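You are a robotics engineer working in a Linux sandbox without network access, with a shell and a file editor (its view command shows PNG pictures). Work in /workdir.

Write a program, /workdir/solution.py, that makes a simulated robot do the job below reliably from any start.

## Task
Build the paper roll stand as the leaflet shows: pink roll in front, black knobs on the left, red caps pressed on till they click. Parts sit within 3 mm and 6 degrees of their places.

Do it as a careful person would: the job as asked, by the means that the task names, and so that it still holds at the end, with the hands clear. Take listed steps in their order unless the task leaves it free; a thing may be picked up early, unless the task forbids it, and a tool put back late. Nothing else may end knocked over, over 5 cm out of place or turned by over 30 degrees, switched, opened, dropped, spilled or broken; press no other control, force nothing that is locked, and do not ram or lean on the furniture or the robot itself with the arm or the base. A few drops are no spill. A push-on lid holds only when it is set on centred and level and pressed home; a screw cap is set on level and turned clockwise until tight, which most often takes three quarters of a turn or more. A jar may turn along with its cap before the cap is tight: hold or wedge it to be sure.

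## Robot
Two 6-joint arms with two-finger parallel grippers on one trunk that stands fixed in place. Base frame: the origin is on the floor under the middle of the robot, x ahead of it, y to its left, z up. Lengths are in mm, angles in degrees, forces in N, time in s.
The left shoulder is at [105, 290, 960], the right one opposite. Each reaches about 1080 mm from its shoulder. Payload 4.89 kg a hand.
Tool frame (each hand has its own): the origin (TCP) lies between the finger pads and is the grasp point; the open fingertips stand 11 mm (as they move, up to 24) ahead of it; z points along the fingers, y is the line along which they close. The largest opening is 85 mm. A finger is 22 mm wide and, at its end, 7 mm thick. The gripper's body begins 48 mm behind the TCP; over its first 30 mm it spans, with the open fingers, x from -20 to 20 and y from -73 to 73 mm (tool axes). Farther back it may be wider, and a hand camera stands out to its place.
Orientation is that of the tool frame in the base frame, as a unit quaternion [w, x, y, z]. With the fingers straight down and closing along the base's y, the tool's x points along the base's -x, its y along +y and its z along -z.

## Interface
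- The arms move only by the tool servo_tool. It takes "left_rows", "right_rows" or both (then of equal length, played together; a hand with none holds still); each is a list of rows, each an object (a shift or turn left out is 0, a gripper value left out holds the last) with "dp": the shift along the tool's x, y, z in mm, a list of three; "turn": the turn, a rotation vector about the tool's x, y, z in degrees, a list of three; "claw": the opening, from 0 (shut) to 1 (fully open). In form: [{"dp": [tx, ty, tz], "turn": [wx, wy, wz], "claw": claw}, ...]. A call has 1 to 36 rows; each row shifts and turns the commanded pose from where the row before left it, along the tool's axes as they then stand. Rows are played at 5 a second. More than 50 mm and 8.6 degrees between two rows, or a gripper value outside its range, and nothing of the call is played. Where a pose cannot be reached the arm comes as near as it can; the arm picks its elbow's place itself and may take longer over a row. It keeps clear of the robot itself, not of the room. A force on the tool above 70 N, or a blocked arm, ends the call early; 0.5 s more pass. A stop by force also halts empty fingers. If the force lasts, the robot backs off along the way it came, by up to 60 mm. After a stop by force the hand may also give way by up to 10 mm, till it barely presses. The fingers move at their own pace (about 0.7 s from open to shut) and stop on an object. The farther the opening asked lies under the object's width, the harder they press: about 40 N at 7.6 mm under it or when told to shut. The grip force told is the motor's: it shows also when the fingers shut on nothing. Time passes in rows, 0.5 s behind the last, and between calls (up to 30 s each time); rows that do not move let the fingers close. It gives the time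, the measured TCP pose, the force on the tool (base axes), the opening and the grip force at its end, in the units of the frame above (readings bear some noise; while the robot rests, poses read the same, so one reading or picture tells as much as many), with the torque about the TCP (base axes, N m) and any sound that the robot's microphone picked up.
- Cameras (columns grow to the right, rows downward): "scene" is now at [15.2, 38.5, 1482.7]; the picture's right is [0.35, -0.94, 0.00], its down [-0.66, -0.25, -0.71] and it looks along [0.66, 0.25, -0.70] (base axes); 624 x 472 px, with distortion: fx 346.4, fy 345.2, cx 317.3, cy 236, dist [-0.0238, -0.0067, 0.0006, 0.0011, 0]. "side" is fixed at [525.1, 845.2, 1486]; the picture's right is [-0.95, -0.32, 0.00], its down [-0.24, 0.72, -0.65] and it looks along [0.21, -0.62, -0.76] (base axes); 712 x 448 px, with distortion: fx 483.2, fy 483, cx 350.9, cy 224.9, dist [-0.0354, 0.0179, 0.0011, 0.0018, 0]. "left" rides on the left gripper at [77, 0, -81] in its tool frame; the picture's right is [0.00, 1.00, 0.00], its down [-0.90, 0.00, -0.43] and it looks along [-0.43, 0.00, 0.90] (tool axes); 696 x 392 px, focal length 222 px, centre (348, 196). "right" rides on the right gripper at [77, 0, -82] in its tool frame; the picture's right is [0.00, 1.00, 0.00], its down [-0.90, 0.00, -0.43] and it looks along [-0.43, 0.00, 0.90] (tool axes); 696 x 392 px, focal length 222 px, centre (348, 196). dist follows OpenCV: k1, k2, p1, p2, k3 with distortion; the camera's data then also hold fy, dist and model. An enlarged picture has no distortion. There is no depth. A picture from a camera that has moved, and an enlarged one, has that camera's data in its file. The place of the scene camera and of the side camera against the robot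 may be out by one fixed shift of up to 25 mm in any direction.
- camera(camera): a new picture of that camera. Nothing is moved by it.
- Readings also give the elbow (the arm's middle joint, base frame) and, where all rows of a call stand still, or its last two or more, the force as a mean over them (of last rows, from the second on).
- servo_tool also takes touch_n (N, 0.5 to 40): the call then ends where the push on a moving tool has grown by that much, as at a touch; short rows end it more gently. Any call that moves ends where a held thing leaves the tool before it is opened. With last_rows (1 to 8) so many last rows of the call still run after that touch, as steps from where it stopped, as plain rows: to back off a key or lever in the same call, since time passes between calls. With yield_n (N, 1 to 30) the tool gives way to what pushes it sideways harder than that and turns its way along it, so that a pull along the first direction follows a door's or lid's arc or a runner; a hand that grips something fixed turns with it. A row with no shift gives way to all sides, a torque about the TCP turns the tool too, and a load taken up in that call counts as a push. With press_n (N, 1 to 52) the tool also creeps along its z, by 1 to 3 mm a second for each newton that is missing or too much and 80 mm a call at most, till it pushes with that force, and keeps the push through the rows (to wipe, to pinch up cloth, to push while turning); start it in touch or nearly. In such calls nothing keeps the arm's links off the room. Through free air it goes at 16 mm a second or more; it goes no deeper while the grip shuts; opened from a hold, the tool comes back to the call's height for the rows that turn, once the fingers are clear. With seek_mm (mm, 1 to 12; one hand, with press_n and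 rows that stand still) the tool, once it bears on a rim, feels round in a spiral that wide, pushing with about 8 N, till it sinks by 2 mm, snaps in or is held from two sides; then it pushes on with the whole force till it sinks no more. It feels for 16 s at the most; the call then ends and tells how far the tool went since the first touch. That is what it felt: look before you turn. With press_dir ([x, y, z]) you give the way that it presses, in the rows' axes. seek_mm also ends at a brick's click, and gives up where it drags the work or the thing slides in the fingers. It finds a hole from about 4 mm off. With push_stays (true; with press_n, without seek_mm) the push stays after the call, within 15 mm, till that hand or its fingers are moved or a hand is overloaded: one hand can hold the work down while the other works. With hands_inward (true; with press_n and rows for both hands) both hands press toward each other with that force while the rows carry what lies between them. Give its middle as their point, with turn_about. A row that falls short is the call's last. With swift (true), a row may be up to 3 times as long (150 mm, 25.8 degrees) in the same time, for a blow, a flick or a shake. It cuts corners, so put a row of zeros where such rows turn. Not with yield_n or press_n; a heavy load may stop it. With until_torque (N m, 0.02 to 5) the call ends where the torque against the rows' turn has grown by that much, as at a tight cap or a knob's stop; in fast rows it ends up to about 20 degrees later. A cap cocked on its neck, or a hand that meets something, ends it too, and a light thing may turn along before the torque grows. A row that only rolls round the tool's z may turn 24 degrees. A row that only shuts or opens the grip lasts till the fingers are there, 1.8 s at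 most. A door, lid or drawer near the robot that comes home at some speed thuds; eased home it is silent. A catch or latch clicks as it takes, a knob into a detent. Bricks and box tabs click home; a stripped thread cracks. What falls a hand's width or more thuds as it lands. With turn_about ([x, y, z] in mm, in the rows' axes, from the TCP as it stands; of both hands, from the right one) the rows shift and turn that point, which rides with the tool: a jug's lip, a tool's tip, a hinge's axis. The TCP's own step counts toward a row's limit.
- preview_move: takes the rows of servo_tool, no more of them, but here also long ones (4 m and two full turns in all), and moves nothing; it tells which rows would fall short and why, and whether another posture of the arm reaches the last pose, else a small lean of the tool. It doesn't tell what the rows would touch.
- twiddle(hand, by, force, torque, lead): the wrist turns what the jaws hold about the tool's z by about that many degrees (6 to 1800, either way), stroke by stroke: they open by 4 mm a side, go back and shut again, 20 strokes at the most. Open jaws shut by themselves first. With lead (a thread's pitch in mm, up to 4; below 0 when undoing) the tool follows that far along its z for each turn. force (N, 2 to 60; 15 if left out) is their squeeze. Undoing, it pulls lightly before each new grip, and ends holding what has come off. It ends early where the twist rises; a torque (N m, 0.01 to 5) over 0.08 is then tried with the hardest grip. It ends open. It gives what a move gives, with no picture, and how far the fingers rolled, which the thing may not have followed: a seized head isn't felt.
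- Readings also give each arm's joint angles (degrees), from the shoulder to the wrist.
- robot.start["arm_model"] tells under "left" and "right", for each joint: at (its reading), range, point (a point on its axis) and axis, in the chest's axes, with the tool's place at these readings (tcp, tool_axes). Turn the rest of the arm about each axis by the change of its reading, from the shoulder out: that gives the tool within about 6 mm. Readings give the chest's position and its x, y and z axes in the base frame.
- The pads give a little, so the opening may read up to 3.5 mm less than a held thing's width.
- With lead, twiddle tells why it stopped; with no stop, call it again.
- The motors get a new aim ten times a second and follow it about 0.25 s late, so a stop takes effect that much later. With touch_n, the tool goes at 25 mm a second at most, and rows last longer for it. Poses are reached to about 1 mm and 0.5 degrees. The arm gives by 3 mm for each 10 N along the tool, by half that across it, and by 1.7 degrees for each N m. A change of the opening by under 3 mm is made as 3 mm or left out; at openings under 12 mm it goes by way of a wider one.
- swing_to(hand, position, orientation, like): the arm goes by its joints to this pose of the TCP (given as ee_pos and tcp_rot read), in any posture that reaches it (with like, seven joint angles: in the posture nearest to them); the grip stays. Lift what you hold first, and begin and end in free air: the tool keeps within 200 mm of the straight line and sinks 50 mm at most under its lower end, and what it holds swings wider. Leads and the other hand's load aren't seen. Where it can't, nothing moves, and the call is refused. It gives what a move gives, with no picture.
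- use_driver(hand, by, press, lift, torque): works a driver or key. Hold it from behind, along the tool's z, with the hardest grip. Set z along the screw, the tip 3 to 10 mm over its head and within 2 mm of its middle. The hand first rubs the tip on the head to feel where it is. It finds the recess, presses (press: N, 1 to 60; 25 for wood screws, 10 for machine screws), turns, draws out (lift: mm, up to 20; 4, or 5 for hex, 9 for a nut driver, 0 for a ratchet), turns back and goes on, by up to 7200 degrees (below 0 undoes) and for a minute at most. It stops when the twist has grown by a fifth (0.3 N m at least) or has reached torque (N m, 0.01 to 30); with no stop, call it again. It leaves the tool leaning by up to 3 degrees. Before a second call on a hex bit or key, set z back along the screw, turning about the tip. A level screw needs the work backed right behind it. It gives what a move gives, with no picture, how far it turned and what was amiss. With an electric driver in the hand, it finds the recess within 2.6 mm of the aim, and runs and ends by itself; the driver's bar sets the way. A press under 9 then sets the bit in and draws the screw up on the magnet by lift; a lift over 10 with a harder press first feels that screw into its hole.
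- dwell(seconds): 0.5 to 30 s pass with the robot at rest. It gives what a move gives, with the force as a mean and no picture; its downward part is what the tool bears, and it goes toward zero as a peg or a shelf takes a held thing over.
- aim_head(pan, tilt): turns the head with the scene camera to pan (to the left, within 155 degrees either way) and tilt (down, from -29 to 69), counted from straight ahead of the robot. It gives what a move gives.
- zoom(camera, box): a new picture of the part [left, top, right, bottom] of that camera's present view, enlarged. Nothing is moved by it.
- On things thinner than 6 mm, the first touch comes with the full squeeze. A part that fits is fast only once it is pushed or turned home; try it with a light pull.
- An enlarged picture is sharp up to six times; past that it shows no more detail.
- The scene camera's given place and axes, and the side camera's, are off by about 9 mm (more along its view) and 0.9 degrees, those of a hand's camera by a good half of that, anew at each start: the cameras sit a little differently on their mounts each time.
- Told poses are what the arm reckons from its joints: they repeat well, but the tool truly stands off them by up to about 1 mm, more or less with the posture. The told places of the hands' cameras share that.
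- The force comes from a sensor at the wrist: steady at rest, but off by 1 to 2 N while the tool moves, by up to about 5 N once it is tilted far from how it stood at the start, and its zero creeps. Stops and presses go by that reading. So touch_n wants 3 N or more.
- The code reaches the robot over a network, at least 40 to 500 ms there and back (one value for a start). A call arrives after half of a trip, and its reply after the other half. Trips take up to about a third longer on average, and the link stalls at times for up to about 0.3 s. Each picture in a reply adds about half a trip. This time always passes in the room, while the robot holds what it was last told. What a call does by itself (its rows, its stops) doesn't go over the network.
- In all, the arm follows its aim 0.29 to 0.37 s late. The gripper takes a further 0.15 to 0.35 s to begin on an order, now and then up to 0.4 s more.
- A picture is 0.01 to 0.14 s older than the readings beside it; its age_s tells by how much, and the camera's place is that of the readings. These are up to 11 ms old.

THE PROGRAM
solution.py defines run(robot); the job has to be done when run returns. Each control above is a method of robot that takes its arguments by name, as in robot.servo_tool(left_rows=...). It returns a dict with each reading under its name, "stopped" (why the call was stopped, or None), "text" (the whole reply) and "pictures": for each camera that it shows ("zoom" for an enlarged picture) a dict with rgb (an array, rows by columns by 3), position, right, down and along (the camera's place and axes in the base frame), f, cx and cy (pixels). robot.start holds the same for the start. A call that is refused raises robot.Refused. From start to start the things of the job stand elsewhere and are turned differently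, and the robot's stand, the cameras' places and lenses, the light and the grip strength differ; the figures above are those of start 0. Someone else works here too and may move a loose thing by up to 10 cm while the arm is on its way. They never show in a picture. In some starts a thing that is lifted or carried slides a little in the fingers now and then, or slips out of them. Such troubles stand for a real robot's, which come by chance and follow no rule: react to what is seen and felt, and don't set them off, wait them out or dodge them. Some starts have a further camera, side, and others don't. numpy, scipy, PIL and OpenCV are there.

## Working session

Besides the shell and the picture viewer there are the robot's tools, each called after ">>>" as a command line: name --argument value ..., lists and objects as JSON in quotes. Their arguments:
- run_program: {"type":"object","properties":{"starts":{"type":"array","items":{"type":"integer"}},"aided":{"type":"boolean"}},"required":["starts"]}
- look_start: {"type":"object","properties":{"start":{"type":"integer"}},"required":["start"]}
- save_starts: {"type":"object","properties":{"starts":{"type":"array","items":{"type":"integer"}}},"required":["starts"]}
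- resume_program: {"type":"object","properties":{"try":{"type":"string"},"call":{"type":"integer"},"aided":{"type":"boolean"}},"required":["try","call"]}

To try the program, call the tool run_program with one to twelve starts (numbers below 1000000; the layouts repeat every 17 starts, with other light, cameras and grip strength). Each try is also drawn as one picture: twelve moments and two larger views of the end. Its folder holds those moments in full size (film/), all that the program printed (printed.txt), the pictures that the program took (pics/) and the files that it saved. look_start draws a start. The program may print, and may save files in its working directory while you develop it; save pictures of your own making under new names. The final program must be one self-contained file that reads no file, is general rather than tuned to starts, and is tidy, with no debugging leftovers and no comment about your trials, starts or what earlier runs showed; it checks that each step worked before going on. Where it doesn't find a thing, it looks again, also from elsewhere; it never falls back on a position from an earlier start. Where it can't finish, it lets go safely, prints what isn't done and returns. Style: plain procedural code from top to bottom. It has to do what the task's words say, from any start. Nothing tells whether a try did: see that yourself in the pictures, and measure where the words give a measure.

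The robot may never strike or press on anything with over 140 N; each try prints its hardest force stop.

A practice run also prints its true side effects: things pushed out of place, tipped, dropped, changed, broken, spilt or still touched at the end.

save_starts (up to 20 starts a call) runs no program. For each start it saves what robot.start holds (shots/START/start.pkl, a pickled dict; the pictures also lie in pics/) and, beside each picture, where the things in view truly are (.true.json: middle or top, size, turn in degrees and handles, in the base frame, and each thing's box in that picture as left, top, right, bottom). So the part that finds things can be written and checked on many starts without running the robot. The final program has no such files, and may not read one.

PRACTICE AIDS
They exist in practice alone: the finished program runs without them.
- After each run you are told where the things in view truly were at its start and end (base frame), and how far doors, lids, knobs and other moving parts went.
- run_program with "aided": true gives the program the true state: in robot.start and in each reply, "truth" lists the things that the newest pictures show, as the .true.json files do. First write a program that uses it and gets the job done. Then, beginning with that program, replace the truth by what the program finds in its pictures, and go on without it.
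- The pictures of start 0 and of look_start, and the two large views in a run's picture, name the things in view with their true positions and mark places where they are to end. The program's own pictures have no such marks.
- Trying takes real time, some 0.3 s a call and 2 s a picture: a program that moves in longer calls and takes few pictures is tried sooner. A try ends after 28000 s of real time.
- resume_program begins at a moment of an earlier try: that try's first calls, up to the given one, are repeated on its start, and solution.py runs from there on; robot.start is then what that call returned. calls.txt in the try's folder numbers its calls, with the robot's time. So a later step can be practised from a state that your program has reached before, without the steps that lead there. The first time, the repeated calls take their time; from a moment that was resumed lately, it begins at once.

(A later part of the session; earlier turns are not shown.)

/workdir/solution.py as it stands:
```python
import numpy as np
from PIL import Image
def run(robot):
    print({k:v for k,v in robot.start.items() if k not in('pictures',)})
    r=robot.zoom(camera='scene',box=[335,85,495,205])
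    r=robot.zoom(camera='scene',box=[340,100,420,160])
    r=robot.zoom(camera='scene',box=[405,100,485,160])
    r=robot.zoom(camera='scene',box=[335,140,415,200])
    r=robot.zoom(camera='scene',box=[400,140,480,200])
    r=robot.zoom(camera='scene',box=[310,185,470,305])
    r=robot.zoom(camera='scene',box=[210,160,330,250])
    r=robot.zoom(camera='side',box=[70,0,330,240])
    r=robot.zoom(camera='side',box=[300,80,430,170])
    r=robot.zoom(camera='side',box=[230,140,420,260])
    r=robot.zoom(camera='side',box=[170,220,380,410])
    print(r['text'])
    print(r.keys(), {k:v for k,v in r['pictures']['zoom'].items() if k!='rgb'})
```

View /workdir/pics/leaf.png

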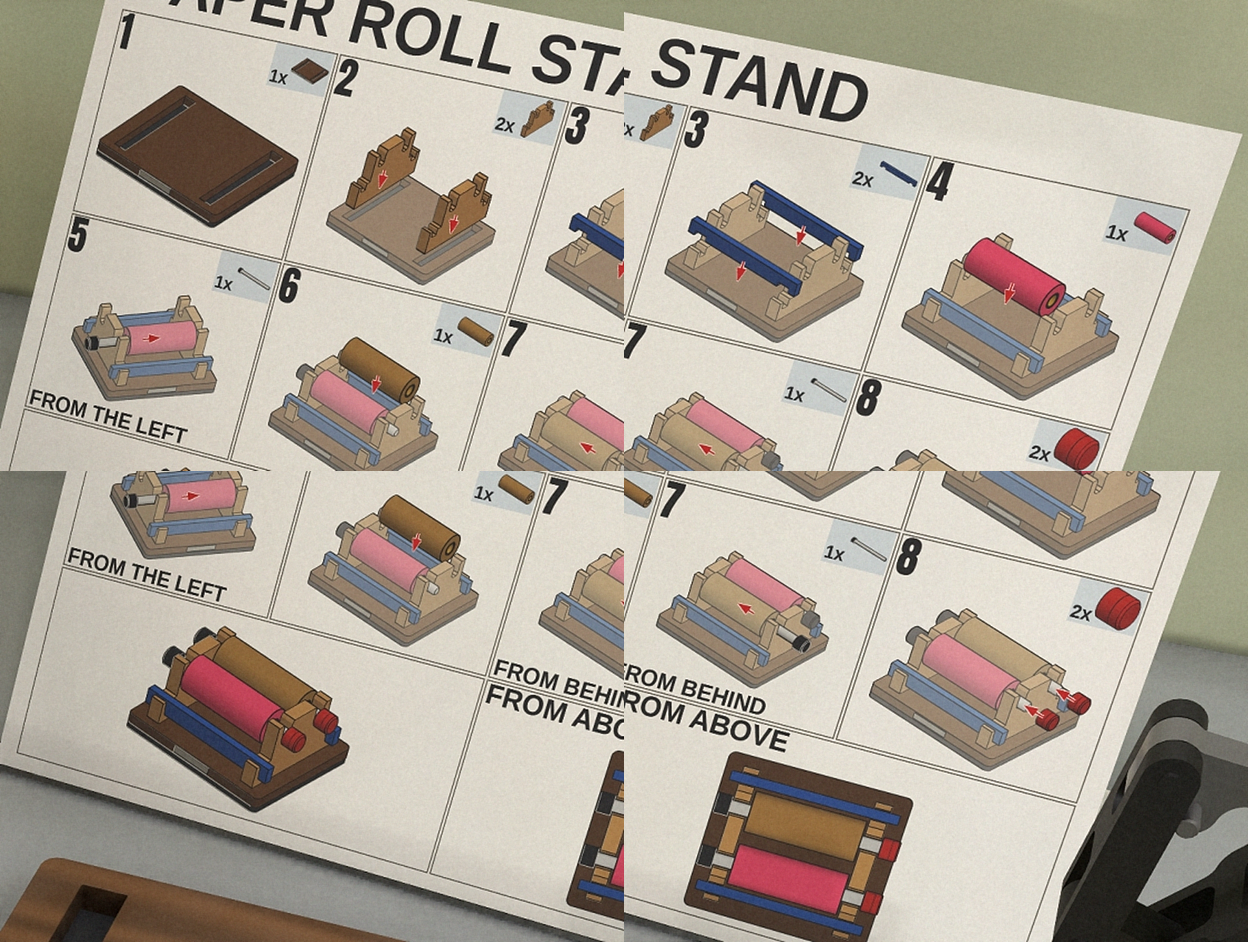

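```bash
cd /workdir; python -c "
from PIL import Image, ImageDraw
import pickle, json
for k,rng in enumerate([range(0,6),range(6,12),range(12,17)]):
    m=Image.new('RGB',(3*624,2*472))
    for j,i in enumerate(rng):
        s=pickle.load(open(f'shots/{i}/start.pkl','rb'))
        im=Image.fromarray(s['pictures']['scene']['rgb'])
        ImageDraw.Draw(im).text((5,5),str(i),fill='red')
        m.paste(im,((j%3)*624,(j//3)*472))
    m.save(f'pics/scenes{k}.png')
for i in range(17):
    T={}
    for c in ('scene','left','right','side'):
        for t in json.load(open(f'shots/{i}/pics/000_{c}.true.json'))['things']:
            T[(t['name'],tuple(t['centre']))]=t
    print(i, '; '.join(f\"{t['name'].replace('bag paper ','').replace('roll stand ','').replace('slotted ','').replace('notched ','').replace('spindle ','')} {int(t['centre'][0])},{int(t['centre'][1])},{int(t['centre'][2])} {int(t['yaw'])}\" for _,t in sorted(T.items()) if 'sleeve' not in t['name'] and 'tube' not in t['name']))
    if i==0: S0={t['name']:t['size'] for t in T.values()}
    for t in T.values():
        if t['name'] in S0 and S0[t['name']]!=t['size']: print('   size',t['name'],t['size'])
"
```

```text
0 brown roll 849,431,775 -114; bar 661,184,751 -91; bar 692,220,751 -90; pink roll 880,499,775 -114; base 820,215,752 -91; side 732,-10,787 -90; side 798,38,787 -98; spindle 652,503,762 9; spindle 699,511,762 -170; cap 680,-65,751 -75; cap 860,-48,751 64; rest 675,507,751 10
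1 brown roll 839,410,775 -105; bar 650,198,751 -87; bar 692,220,751 -90; pink roll 859,483,775 -105; roll cradle 849,447,750 -105; base 821,225,752 -91; side 716,40,787 -98; side 732,-10,787 -90; spindle 660,500,762 4; spindle 708,504,762 -175; cap 734,-107,751 2; cap 857,55,751 162; rest 684,502,751 4
2 brown roll 893,434,775 -97; bar 681,123,751 -91; bar 735,189,751 -97; pink roll 901,509,775 -97; base 911,188,752 0; side 782,-10,787 -90; side 832,26,787 -90; spindle 735,453,762 -1; spindle 783,452,762 180; cap 712,-85,751 149; cap 872,-76,751 67; rest 759,453,751 -1
3 brown roll 844,438,775 -79; bar 650,230,751 -96; bar 720,244,751 -92; pink roll 829,511,775 -79; base 876,223,752 -85; side 716,59,787 -89; side 809,-5,787 -77; spindle 653,483,762 -4; spindle 701,480,762 177; cap 699,-124,751 -84; cap 838,-107,751 -124; rest 677,482,751 -3
4 brown roll 960,412,775 -86; bar 702,143,751 -96; bar 761,180,751 -96; pink roll 955,487,775 -86; base 908,227,752 -85; side 859,-8,787 -84; side 881,68,787 -96; spindle 713,489,762 8; spindle 760,496,762 -171; cap 692,-76,751 -90; cap 866,-107,751 -57; rest 737,492,751 8
5 brown roll 837,423,775 -101; bar 625,230,751 -88; bar 692,248,751 -91; pink roll 851,496,775 -101; roll cradle 844,460,750 -101; base 843,213,752 -83; side 709,38,787 -91; side 749,-24,787 -89; spindle 662,492,762 7; spindle 710,499,762 -172; cap 690,-74,751 104; cap 874,-49,751 24; rest 686,496,751 8
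6 brown roll 865,448,775 -106; bar 644,166,751 -97; bar 710,194,751 -82; pink roll 885,520,775 -106; base 871,228,752 -88; side 777,61,787 -90; side 800,21,787 -89; spindle 671,481,762 3; spindle 719,484,762 -176; cap 717,-121,751 -125; cap 822,-79,751 -166; rest 695,482,751 4
7 brown roll 919,426,775 -104; bar 654,245,751 -94; bar 699,225,751 -94; pink roll 937,499,775 -104; base 876,218,752 -98; side 747,-26,787 -88; side 764,53,787 -95; spindle 687,492,762 13; spindle 734,503,762 -166; cap 690,-102,751 -75; cap 890,16,751 -102; rest 711,498,751 13
8 brown roll 828,418,775 -120; bar 636,196,751 -92; bar 679,231,751 -87; pink roll 866,483,775 -120; base 824,207,752 -85; side 722,-12,787 -89; side 744,38,787 -96; spindle 644,473,762 -5; spindle 692,469,762 176; cap 677,-106,751 84; cap 885,-19,751 -10; rest 668,471,751 -4
9 brown roll 894,-400,775 -123; bar 626,-353,751 -141; bar 648,-252,751 -127; pink roll 935,-337,775 -123; base 699,-476,752 -134; side 548,-645,787 -152; side 555,-552,787 -138; spindle 848,-153,762 -38; spindle 886,-183,762 143; cap 367,-630,751 12; cap 483,-713,751 -29
10 brown roll 906,451,775 -91; bar 692,170,751 -88; bar 749,267,751 -95; pink roll 908,526,775 -91; base 903,218,752 -98; side 788,-11,787 -91; side 849,53,787 -82; spindle 742,511,762 4; spindle 790,515,762 -175; cap 797,-122,751 -68; cap 932,-58,751 -161; rest 766,513,751 4
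11 brown roll 909,-422,775 -142; bar 544,-431,751 -127; bar 652,-415,751 -142; pink roll 968,-376,775 -142; base 763,-521,752 -45; side 511,-595,787 -135; side 590,-590,787 -148; spindle 806,-206,762 -53; spindle 836,-245,762 128; cap 477,-629,751 -135; cap 510,-670,751 92; rest 821,-226,751 -53
12 brown roll 873,389,775 -81; bar 653,201,751 -91; bar 698,227,751 -83; pink roll 861,463,775 -81; roll cradle 867,426,750 -81; base 863,204,752 -3; side 723,-18,787 -85; side 769,36,787 -85; spindle 686,493,762 0; spindle 734,493,762 -179; cap 677,-86,751 -100; cap 898,-40,751 -90; rest 710,493,751 0
13 brown roll 867,397,775 -93; bar 638,193,751 -82; bar 716,228,751 -86; pink roll 870,472,775 -93; base 867,220,752 -93; side 753,-1,787 -94; side 773,51,787 -84; spindle 689,478,762 -9; spindle 737,470,762 172; cap 634,-87,751 -105; cap 773,-73,751 26; rest 713,474,751 -9
14 brown roll 927,423,775 -63; bar 697,188,751 -90; bar 742,173,751 -94; pink roll 893,490,775 -63; roll cradle 910,457,750 -63; base 889,197,752 -88; side 796,35,787 -90; side 824,-13,787 -89; spindle 723,491,762 -2; spindle 771,489,762 179; cap 700,-31,751 -113; cap 885,-93,751 99; rest 747,490,751 -2
15 brown roll 825,403,775 -91; bar 648,220,751 -91; bar 692,220,751 -90; pink roll 827,478,775 -91; base 821,201,752 -93; side 750,47,787 -94; side 755,-14,787 -90; spindle 665,462,762 -4; spindle 713,459,762 177; cap 740,-82,751 -16; cap 910,-44,751 -157; rest 689,461,751 -4
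16 brown roll 947,-407,775 -148; bar 603,-457,751 -133; bar 624,-335,751 -137; pink roll 1011,-367,775 -148; base 748,-498,752 -133; side 525,-622,787 -134; side 612,-614,787 -128; spindle 871,-195,762 -29; spindle 913,-218,762 152; cap 462,-725,751 -101; cap 547,-754,751 -139
```

View /workdir/pics/scenes0.png

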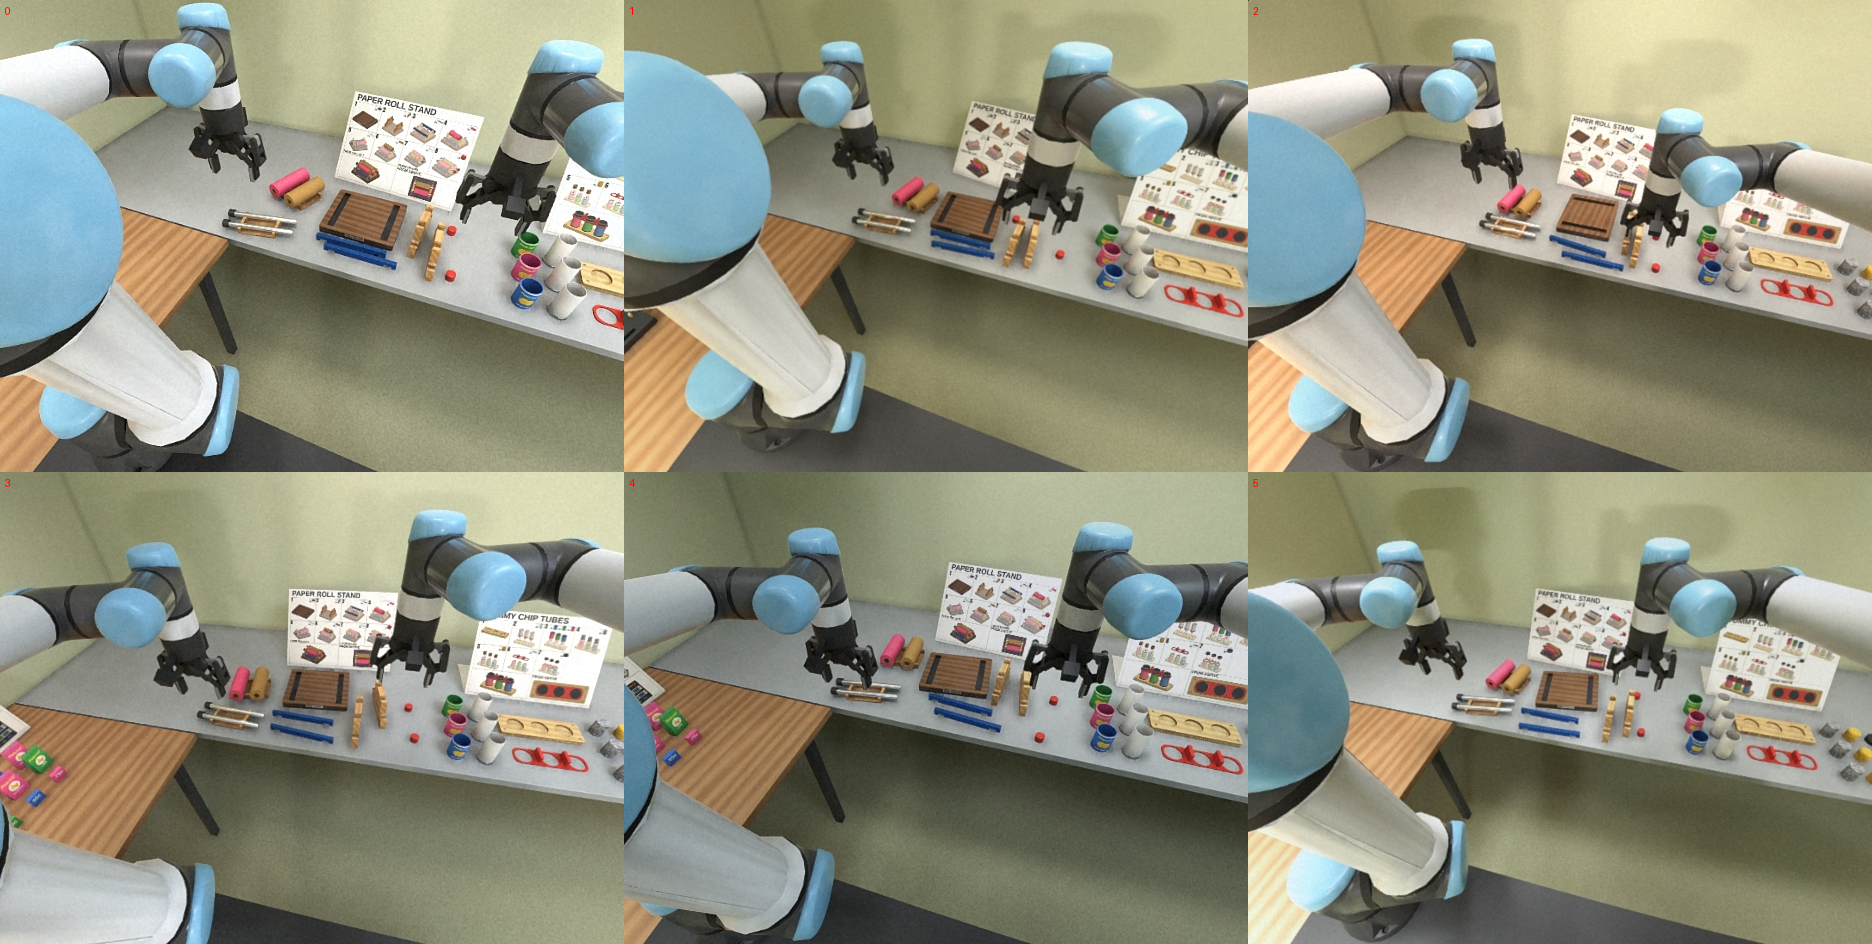

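View /workdir/pics/scenes1.png

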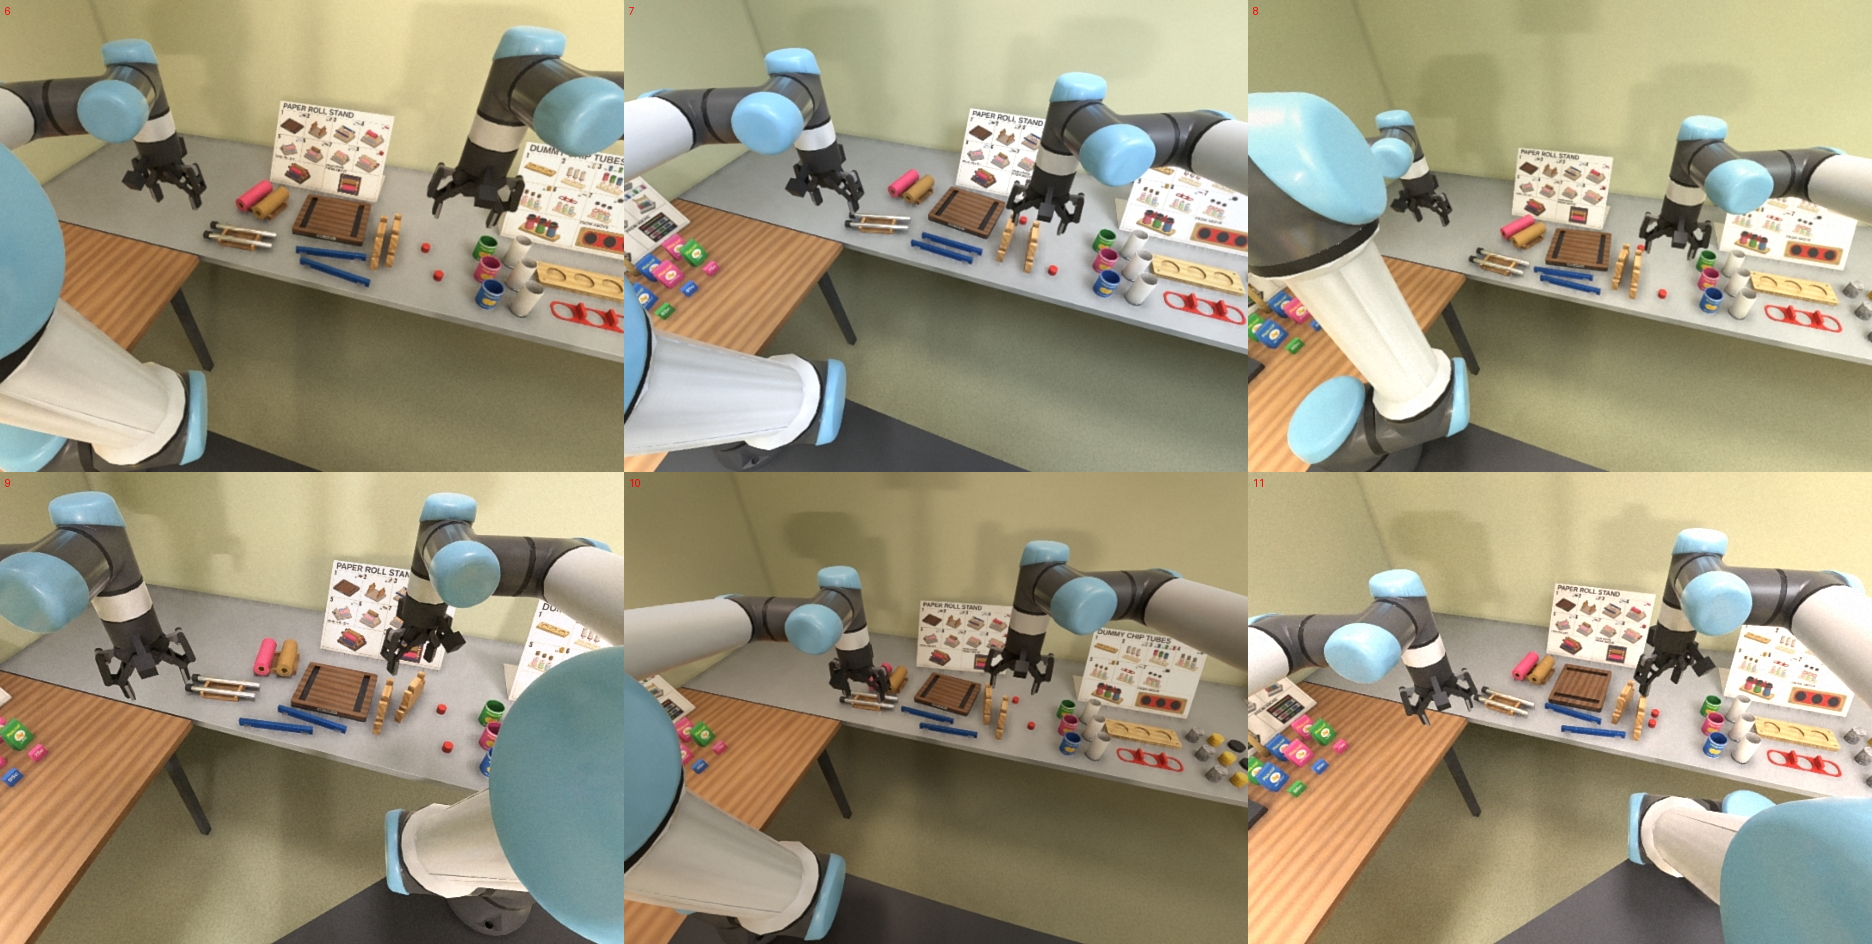

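View /workdir/pics/scenes2.png

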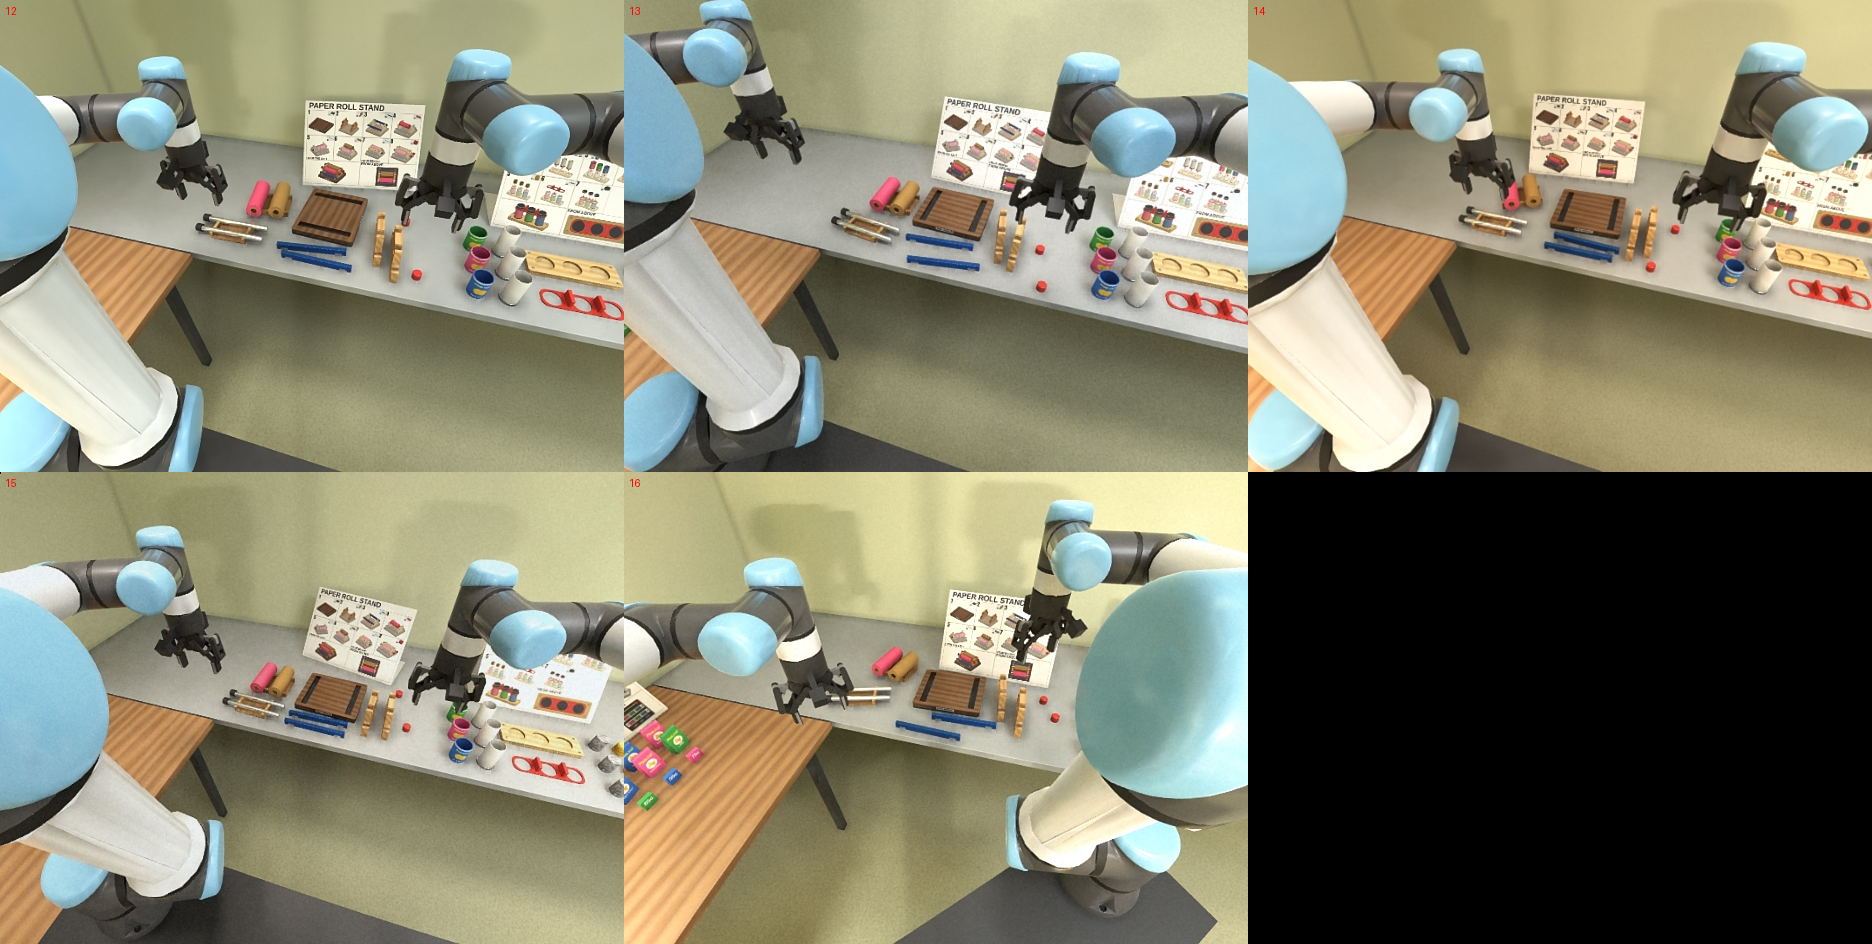

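```bash
cd /workdir; mkdir -p dev; cat > dev/lib0.py <<'E'
import numpy as np, pickle
from scipy.spatial.transform import Rotation as Rot
S={}
def upd(r):
    S.update({k:v for k,v in r.items() if k!='pictures'}); return r
def pose(h):
    q=S[h+'_tcp_rot']
    return np.array(S[h+'_ee_pos'],float), Rot.from_quat([q[1],q[2],q[3],q[0]]).as_matrix()
def unit(v):
    v=np.array(v,float); return v/np.linalg.norm(v)
def frame(z,y):
    z=unit(z); y=np.array(y,float); y=unit(y-z*(y@z)); return np.c_[np.cross(y,z),y,z]
def rows(p0,R0,p1,R1,step=45,ang=8,claw=None):
    w=Rot.from_matrix(R0.T@R1).as_rotvec()
    n=max(1,int(np.ceil(max(np.linalg.norm(p1-p0)/step,np.degrees(np.linalg.norm(w))/ang))))
    out=[];R=R0
    for i in range(n):
        r={'dp':(R.T@(p1-p0)/n).tolist(),'turn':np.degrees(w/n).tolist()}
        if claw is not None: r['claw']=claw
        out.append(r); R=R@Rot.from_rotvec(w/n).as_matrix()
    return out
def move(robot,h,p,R=None,step=45,claw=None,**kw):
    p0,R0=pose(h)
    if R is None: R=R0
    rs=rows(p0,R0,np.array(p,float),R,step,claw=claw)
    for i in range(0,len(rs),36):
        r=upd(robot.servo_tool(**{h+'_rows':rs[i:i+36]},**kw))
    p1,R1=pose(h)
    print('move',h,np.round(p,1),'->',p1,'ang',round(np.degrees(Rot.from_matrix(R.T@R1).magnitude()),2),'F',r[h+'_force'],'w',r[h+'_gripper_width'],r['stopped'],'t',r['t'])
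    return r
def zoom_at(robot,h,P,half):
    p,R=pose(h)
    c=p+R@np.array([77,0,-81.5]); ri=R@[0,1,0]; dn=R@[-.9029,0,-.4298]; al=R@[-.4298,0,.9029]
    d=np.array(P)-c
    u=348+222*(d@ri)/(d@al); v=196+222*(d@dn)/(d@al); s=222*half/(d@al)
    box=[max(0,u-s),max(0,v-s*392/696),min(696,u+s),min(392,v+s*392/696)]
    return robot.zoom(camera=h,box=[int(round(b)) for b in box])
E
cat dev/lib0.py > solution.py; cat >> solution.py <<'E'
def run(robot):
    upd(robot.start)
    D=frame([0,0,-1],[0,1,0])
    r=move(robot,'left',[700,215,1000],D)
    print(r['text']); print(list(r['pictures']))
    r=move(robot,'left',[820,215,900],D)
    print(r['text'])
    robot.camera(camera='left')
    zoom_at(robot,'left',[820,215,764],190)
    zoom_at(robot,'left',[735,300,764],55)
    zoom_at(robot,'left',[735,130,764],55)
    zoom_at(robot,'left',[905,300,764],55)
    zoom_at(robot,'left',[905,130,764],55)
    r=move(robot,'left',[560,200,900],D)
    r=move(robot,'left',[560,200,800],frame([0.5,0,-1],[0,1,0]))
    robot.camera(camera='left')
    zoom_at(robot,'left',[661,184,751],130)
    zoom_at(robot,'left',[661,270,751],50)
    zoom_at(robot,'left',[661,100,751],50)
    zoom_at(robot,'left',[720,215,751],70)
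    r=move(robot,'left',[600,200,950],D)
    r=move(robot,'left',[760,470,900],D)
    robot.camera(camera='left')
    zoom_at(robot,'left',[675,507,762],140)
    zoom_at(robot,'left',[660,600,762],60)
    zoom_at(robot,'left',[690,410,762],60)
    zoom_at(robot,'left',[835,490,775],90)
    r=move(robot,'left',[790,230,950],frame([0,0,-1],[1,0,0]))
    r=move(robot,'left',[790,200,850],frame([0,-0.5,-1],[1,0,0]))
    robot.camera(camera='left')
    zoom_at(robot,'left',[798,38,787],120)
    zoom_at(robot,'left',[760,44,800],60)
    zoom_at(robot,'left',[840,32,800],60)
    print(robot.preview_move(left_rows=[{'dp':[0,400,0]}])['text'])
E
```

```text
(no output)
```

>>> run_program --starts '[0]'

```text
start 0: the program ran to its end; ended at 18 s after 29 calls; force stops 0; side effects: none; picture: runs/003_start0/film.png
truly, at the start (base frame, mm): roll stand base middle [820.0, 215.0, 752.0], turned -91.0 degrees; slotted side middle [798.0, 38.0, 787.0], turned -98.0 degrees; notched bar middle [661.0, 184.0, 751.0], turned -91.0 degrees; slotted side middle [732.0, -10.0, 787.0], turned -90.0 degrees; notched bar middle [692.0, 220.0, 751.0], turned -90.0 degrees; pink bag paper roll middle [880.0, 499.0, 775.0], turned -114.0 degrees; spindle middle [652.0, 503.0, 762.0], turned 9.0 degrees; brown bag paper roll middle [849.0, 431.0, 775.0], turned -114.0 degrees; spindle middle [699.0, 511.0, 762.0], turned -170.0 degrees; spindle cap middle [680.0, -65.0, 751.0], turned -75.0 degrees; spindle cap middle [860.0, -48.0, 751.0], turned 64.0 degrees; blue sleeve middle [667.0, -245.0, 774.0], turned -90.0 degrees; spindle rest middle [675.0, 507.0, 751.0], turned 10.0 degrees; pink sleeve middle [755.0, -245.0, 774.0], turned -90.0 degrees;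 plain tube middle [667.0, -330.0, 787.0], turned -90.0 degrees; plain tube middle [755.0, -330.0, 787.0], turned -90.0 degrees
truly, at the end (base frame, mm): roll stand base middle [820.0, 215.0, 752.0], turned -91.0 degrees; slotted side middle [798.0, 38.0, 787.0], turned -98.0 degrees; notched bar middle [661.0, 184.0, 751.0], turned -91.0 degrees; slotted side middle [732.0, -10.0, 787.0], turned -90.0 degrees; notched bar middle [692.0, 220.0, 751.0], turned -90.0 degrees; pink bag paper roll middle [880.0, 499.0, 775.0], turned -114.0 degrees; spindle middle [652.0, 503.0, 762.0], turned 9.0 degrees; brown bag paper roll middle [849.0, 431.0, 775.0], turned -114.0 degrees; spindle middle [699.0, 511.0, 762.0], turned -170.0 degrees; spindle cap middle [680.0, -65.0, 751.0], turned -75.0 degrees; spindle cap middle [860.0, -48.0, 751.0], turned 64.0 degrees; paper roll stand leaflet middle [1077.0, 161.0, 873.0], turned -96.0 degrees; roll cradle middle [865.0, 465.0, 750.0], turned -114.0 degrees; spindle rest middle [675.0, 507.0, 751.0], turned 10.0 degrees; blue sleeve middle [667.0, -245.0, 774.0], turned -90.0 degrees; pink sleeve middle [755.0, -245.0, 774.0], turned -90.0 degrees
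 left [ 700  215 1000] -> [700.8 215.1 999.8] ang 0.28 F [0.0, 0.2, 0.1] w 85.2 None t 2.1
t: 2.1
left_ee_pos: [700.8, 215.1, 999.8]
left_tcp_rot: [-0.001, 0.001, 1.0, 0.002]
left_force: [0.0, 0.2, 0.1]
left_wrist_torque: [-0.02, 0.01, -0.01]
left_gripper_width: 85.2
left_grip_force: 0.1
left_joint angles: [6.3, 25.3, 0.0, 79.8, 105.0, 90.2, 6.2]
left_elbow: [240.0, 393.1, 1344.0]
right_ee_pos: [555.2, -74.7, 1056.0]
right_tcp_rot: [0.0, 0.001, 1.0, 0.0]
right_force: [-0.1, 0.1, 0.5]
right_wrist_torque: [-0.02, -0.02, 0.0]
right_gripper_width: 85.2
right_grip_force: 0.0
right_joint angles: [22.1, 14.1, 0.0, 86.8, 100.9, 90.0, 22.1]
right_elbow: [153.1, -374.8, 1371.9]
left joints allow a turn about the tool's z of: [180.0, -160.0]
chest position: [0.0, 0.1, 960.0]
chest axes: [[1.0, -0.0002, 0.0001], [0.0002, 1.0, 0.0], [-0.0001, 0.0, 1.0]]
head pan, tilt: [20.8, 44.8]
[]
move left [820 215 900] -> [819.8 215.6 900.2] ang 0.53 F [-0.2, 0.0, -0.2] w 85.2 None t 3.6
t: 3.6
left_ee_pos: [819.8, 215.6, 900.2]
left_tcp_rot: [0.001, -0.004, 1.0, -0.002]
left_force: [-0.2, 0.0, -0.2]
left_wrist_torque: [-0.01, -0.04, 0.02]
left_gripper_width: 85.2
left_grip_force: 0.2
left_joint angles: [5.2, 45.1, 0.0, 62.4, 107.6, 89.8, 5.6]
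left_elbow: [359.2, 386.0, 1260.1]
right_ee_pos: [555.2, -74.7, 1056.0]
right_tcp_rot: [0.0, 0.0, 1.0, 0.0]
right_force: [0.3, 0.1, 0.0]
right_wrist_torque: [-0.01, 0.05, 0.0]
right_gripper_width: 85.2
right_grip_force: 0.1
right_joint angles: [22.1, 14.1, 0.0, 86.8, 100.9, 90.0, 22.1]
right_elbow: [153.1, -374.8, 1371.9]
left joints allow a turn about the tool's z of: [180.0, -170.0]
chest position: [0.0, 0.0, 960.0]
chest axes: [[1.0, -0.0001, 0.0], [0.0001, 1.0, 0.0001], [0.0, -0.0001, 1.0]]
head pan, tilt: [20.8, 44.8]
move left [560 200 900] -> [559.8 201.5 900.2] ang 0.16 F [0.1, 0.1, -0.2] w 85.2 None t 6.4
move left [560 200 800] -> [560.  199.7 799.7] ang 0.27 F [1.1, 0.3, 0.7] w 85.2 None t 7.9
move left [600 200 950] -> [598.8 199.9 950.7] ang 0.26 F [0.1, 0.3, -0.3] w 85.2 None t 10.2
move left [760 470 900] -> [760.6 471.1 898.7] ang 0.49 F [-0.3, -0.6, 0.1] w 85.2 None t 12.5
move left [790 230 950] -> [790.7 229.3 947.8] ang 0.6 F [0.6, -0.2, -0.8] w 85.2 None t 16.2
move left [790 200 850] -> [789.5 199.6 851.1] ang 0.19 F [0.0, 0.0, 1.2] w 85.2 None t 17.7
left hand would fall short: row 1 (row 1: joint 3 at its end (1 is at the shoulder); short by 216.0 mm and 0.0 degrees; no clear posture reaches the last pose from here)
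```

```bash
cd /workdir; cat > dev/mont.py <<'E'
import sys
from PIL import Image, ImageDraw
out=sys.argv[1]; cols=int(sys.argv[2]); fs=sys.argv[3:]
sc=1.0
if fs[0].startswith('s='): sc=float(fs[0][2:]); fs=fs[1:]
ims=[Image.open(f).convert('RGB') for f in fs]
ims=[i.resize((int(i.width*sc),int(i.height*sc)),Image.LANCZOS) for i in ims]
w=max(i.width for i in ims); h=max(i.height for i in ims)
m=Image.new('RGB',(cols*w,((len(ims)+cols-1)//cols)*h))
for k,(f,i) in enumerate(zip(fs,ims)):
    ImageDraw.Draw(i).text((3,3),f.split('/')[-1],fill='yellow')
    m.paste(i,((k%cols)*w,(k//cols)*h))
m.save(out)
E
ls runs/003_start0/pics/*.png; cat runs/003_start0/calls.txt | cut -c1-150; P=runs/003_start0/pics; python dev/mont.py pics/a.png 2 $(ls $P/*.png | sed -n 5,10p); python dev/mont.py pics/b.png 2 $(ls $P/*.png | sed -n 11,15p);  python dev/mont.py pics/c.png 2 $(ls $P/*.png | sed -n 16,24p)
```

```text
runs/003_start0/pics/000_left.png
runs/003_start0/pics/000_right.png
runs/003_start0/pics/000_scene.png
runs/003_start0/pics/000_side.png
runs/003_start0/pics/003_left.png
runs/003_start0/pics/004_zoom.png
runs/003_start0/pics/005_zoom.png
runs/003_start0/pics/006_zoom.png
runs/003_start0/pics/007_zoom.png
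runs/003_start0/pics/008_zoom.png
runs/003_start0/pics/012_left.png
runs/003_start0/pics/013_zoom.png
runs/003_start0/pics/014_zoom.png
runs/003_start0/pics/015_zoom.png
runs/003_start0/pics/016_zoom.png
runs/003_start0/pics/020_left.png
runs/003_start0/pics/021_zoom.png
runs/003_start0/pics/022_zoom.png
runs/003_start0/pics/023_zoom.png
runs/003_start0/pics/024_zoom.png
runs/003_start0/pics/028_left.png
runs/003_start0/pics/029_zoom.png
runs/003_start0/pics/030_zoom.png
runs/003_start0/pics/031_zoom.png
1 2.1 s servo_tool
2 3.6 s servo_tool
3 3.7 s camera
4 3.8 s zoom
5 3.9 s zoom
6 4.1 s zoom
7 4.2 s zoom
8 4.3 s zoom
9 6.4 s servo_tool
10 7.9 s servo_tool
11 8.0 s camera
12 8.1 s zoom
13 8.2 s zoom
14 8.4 s zoom
15 8.5 s zoom
16 10.2 s servo_tool
17 12.5 s servo_tool
18 12.5 s camera
19 12.7 s zoom
20 12.8 s zoom
21 12.9 s zoom
22 13.1 s zoom
23 16.2 s servo_tool
24 17.7 s servo_tool
25 17.8 s camera
26 17.9 s zoom
27 18.0 s zoom
28 18.2 s zoom
29 18.3 s preview_move
```

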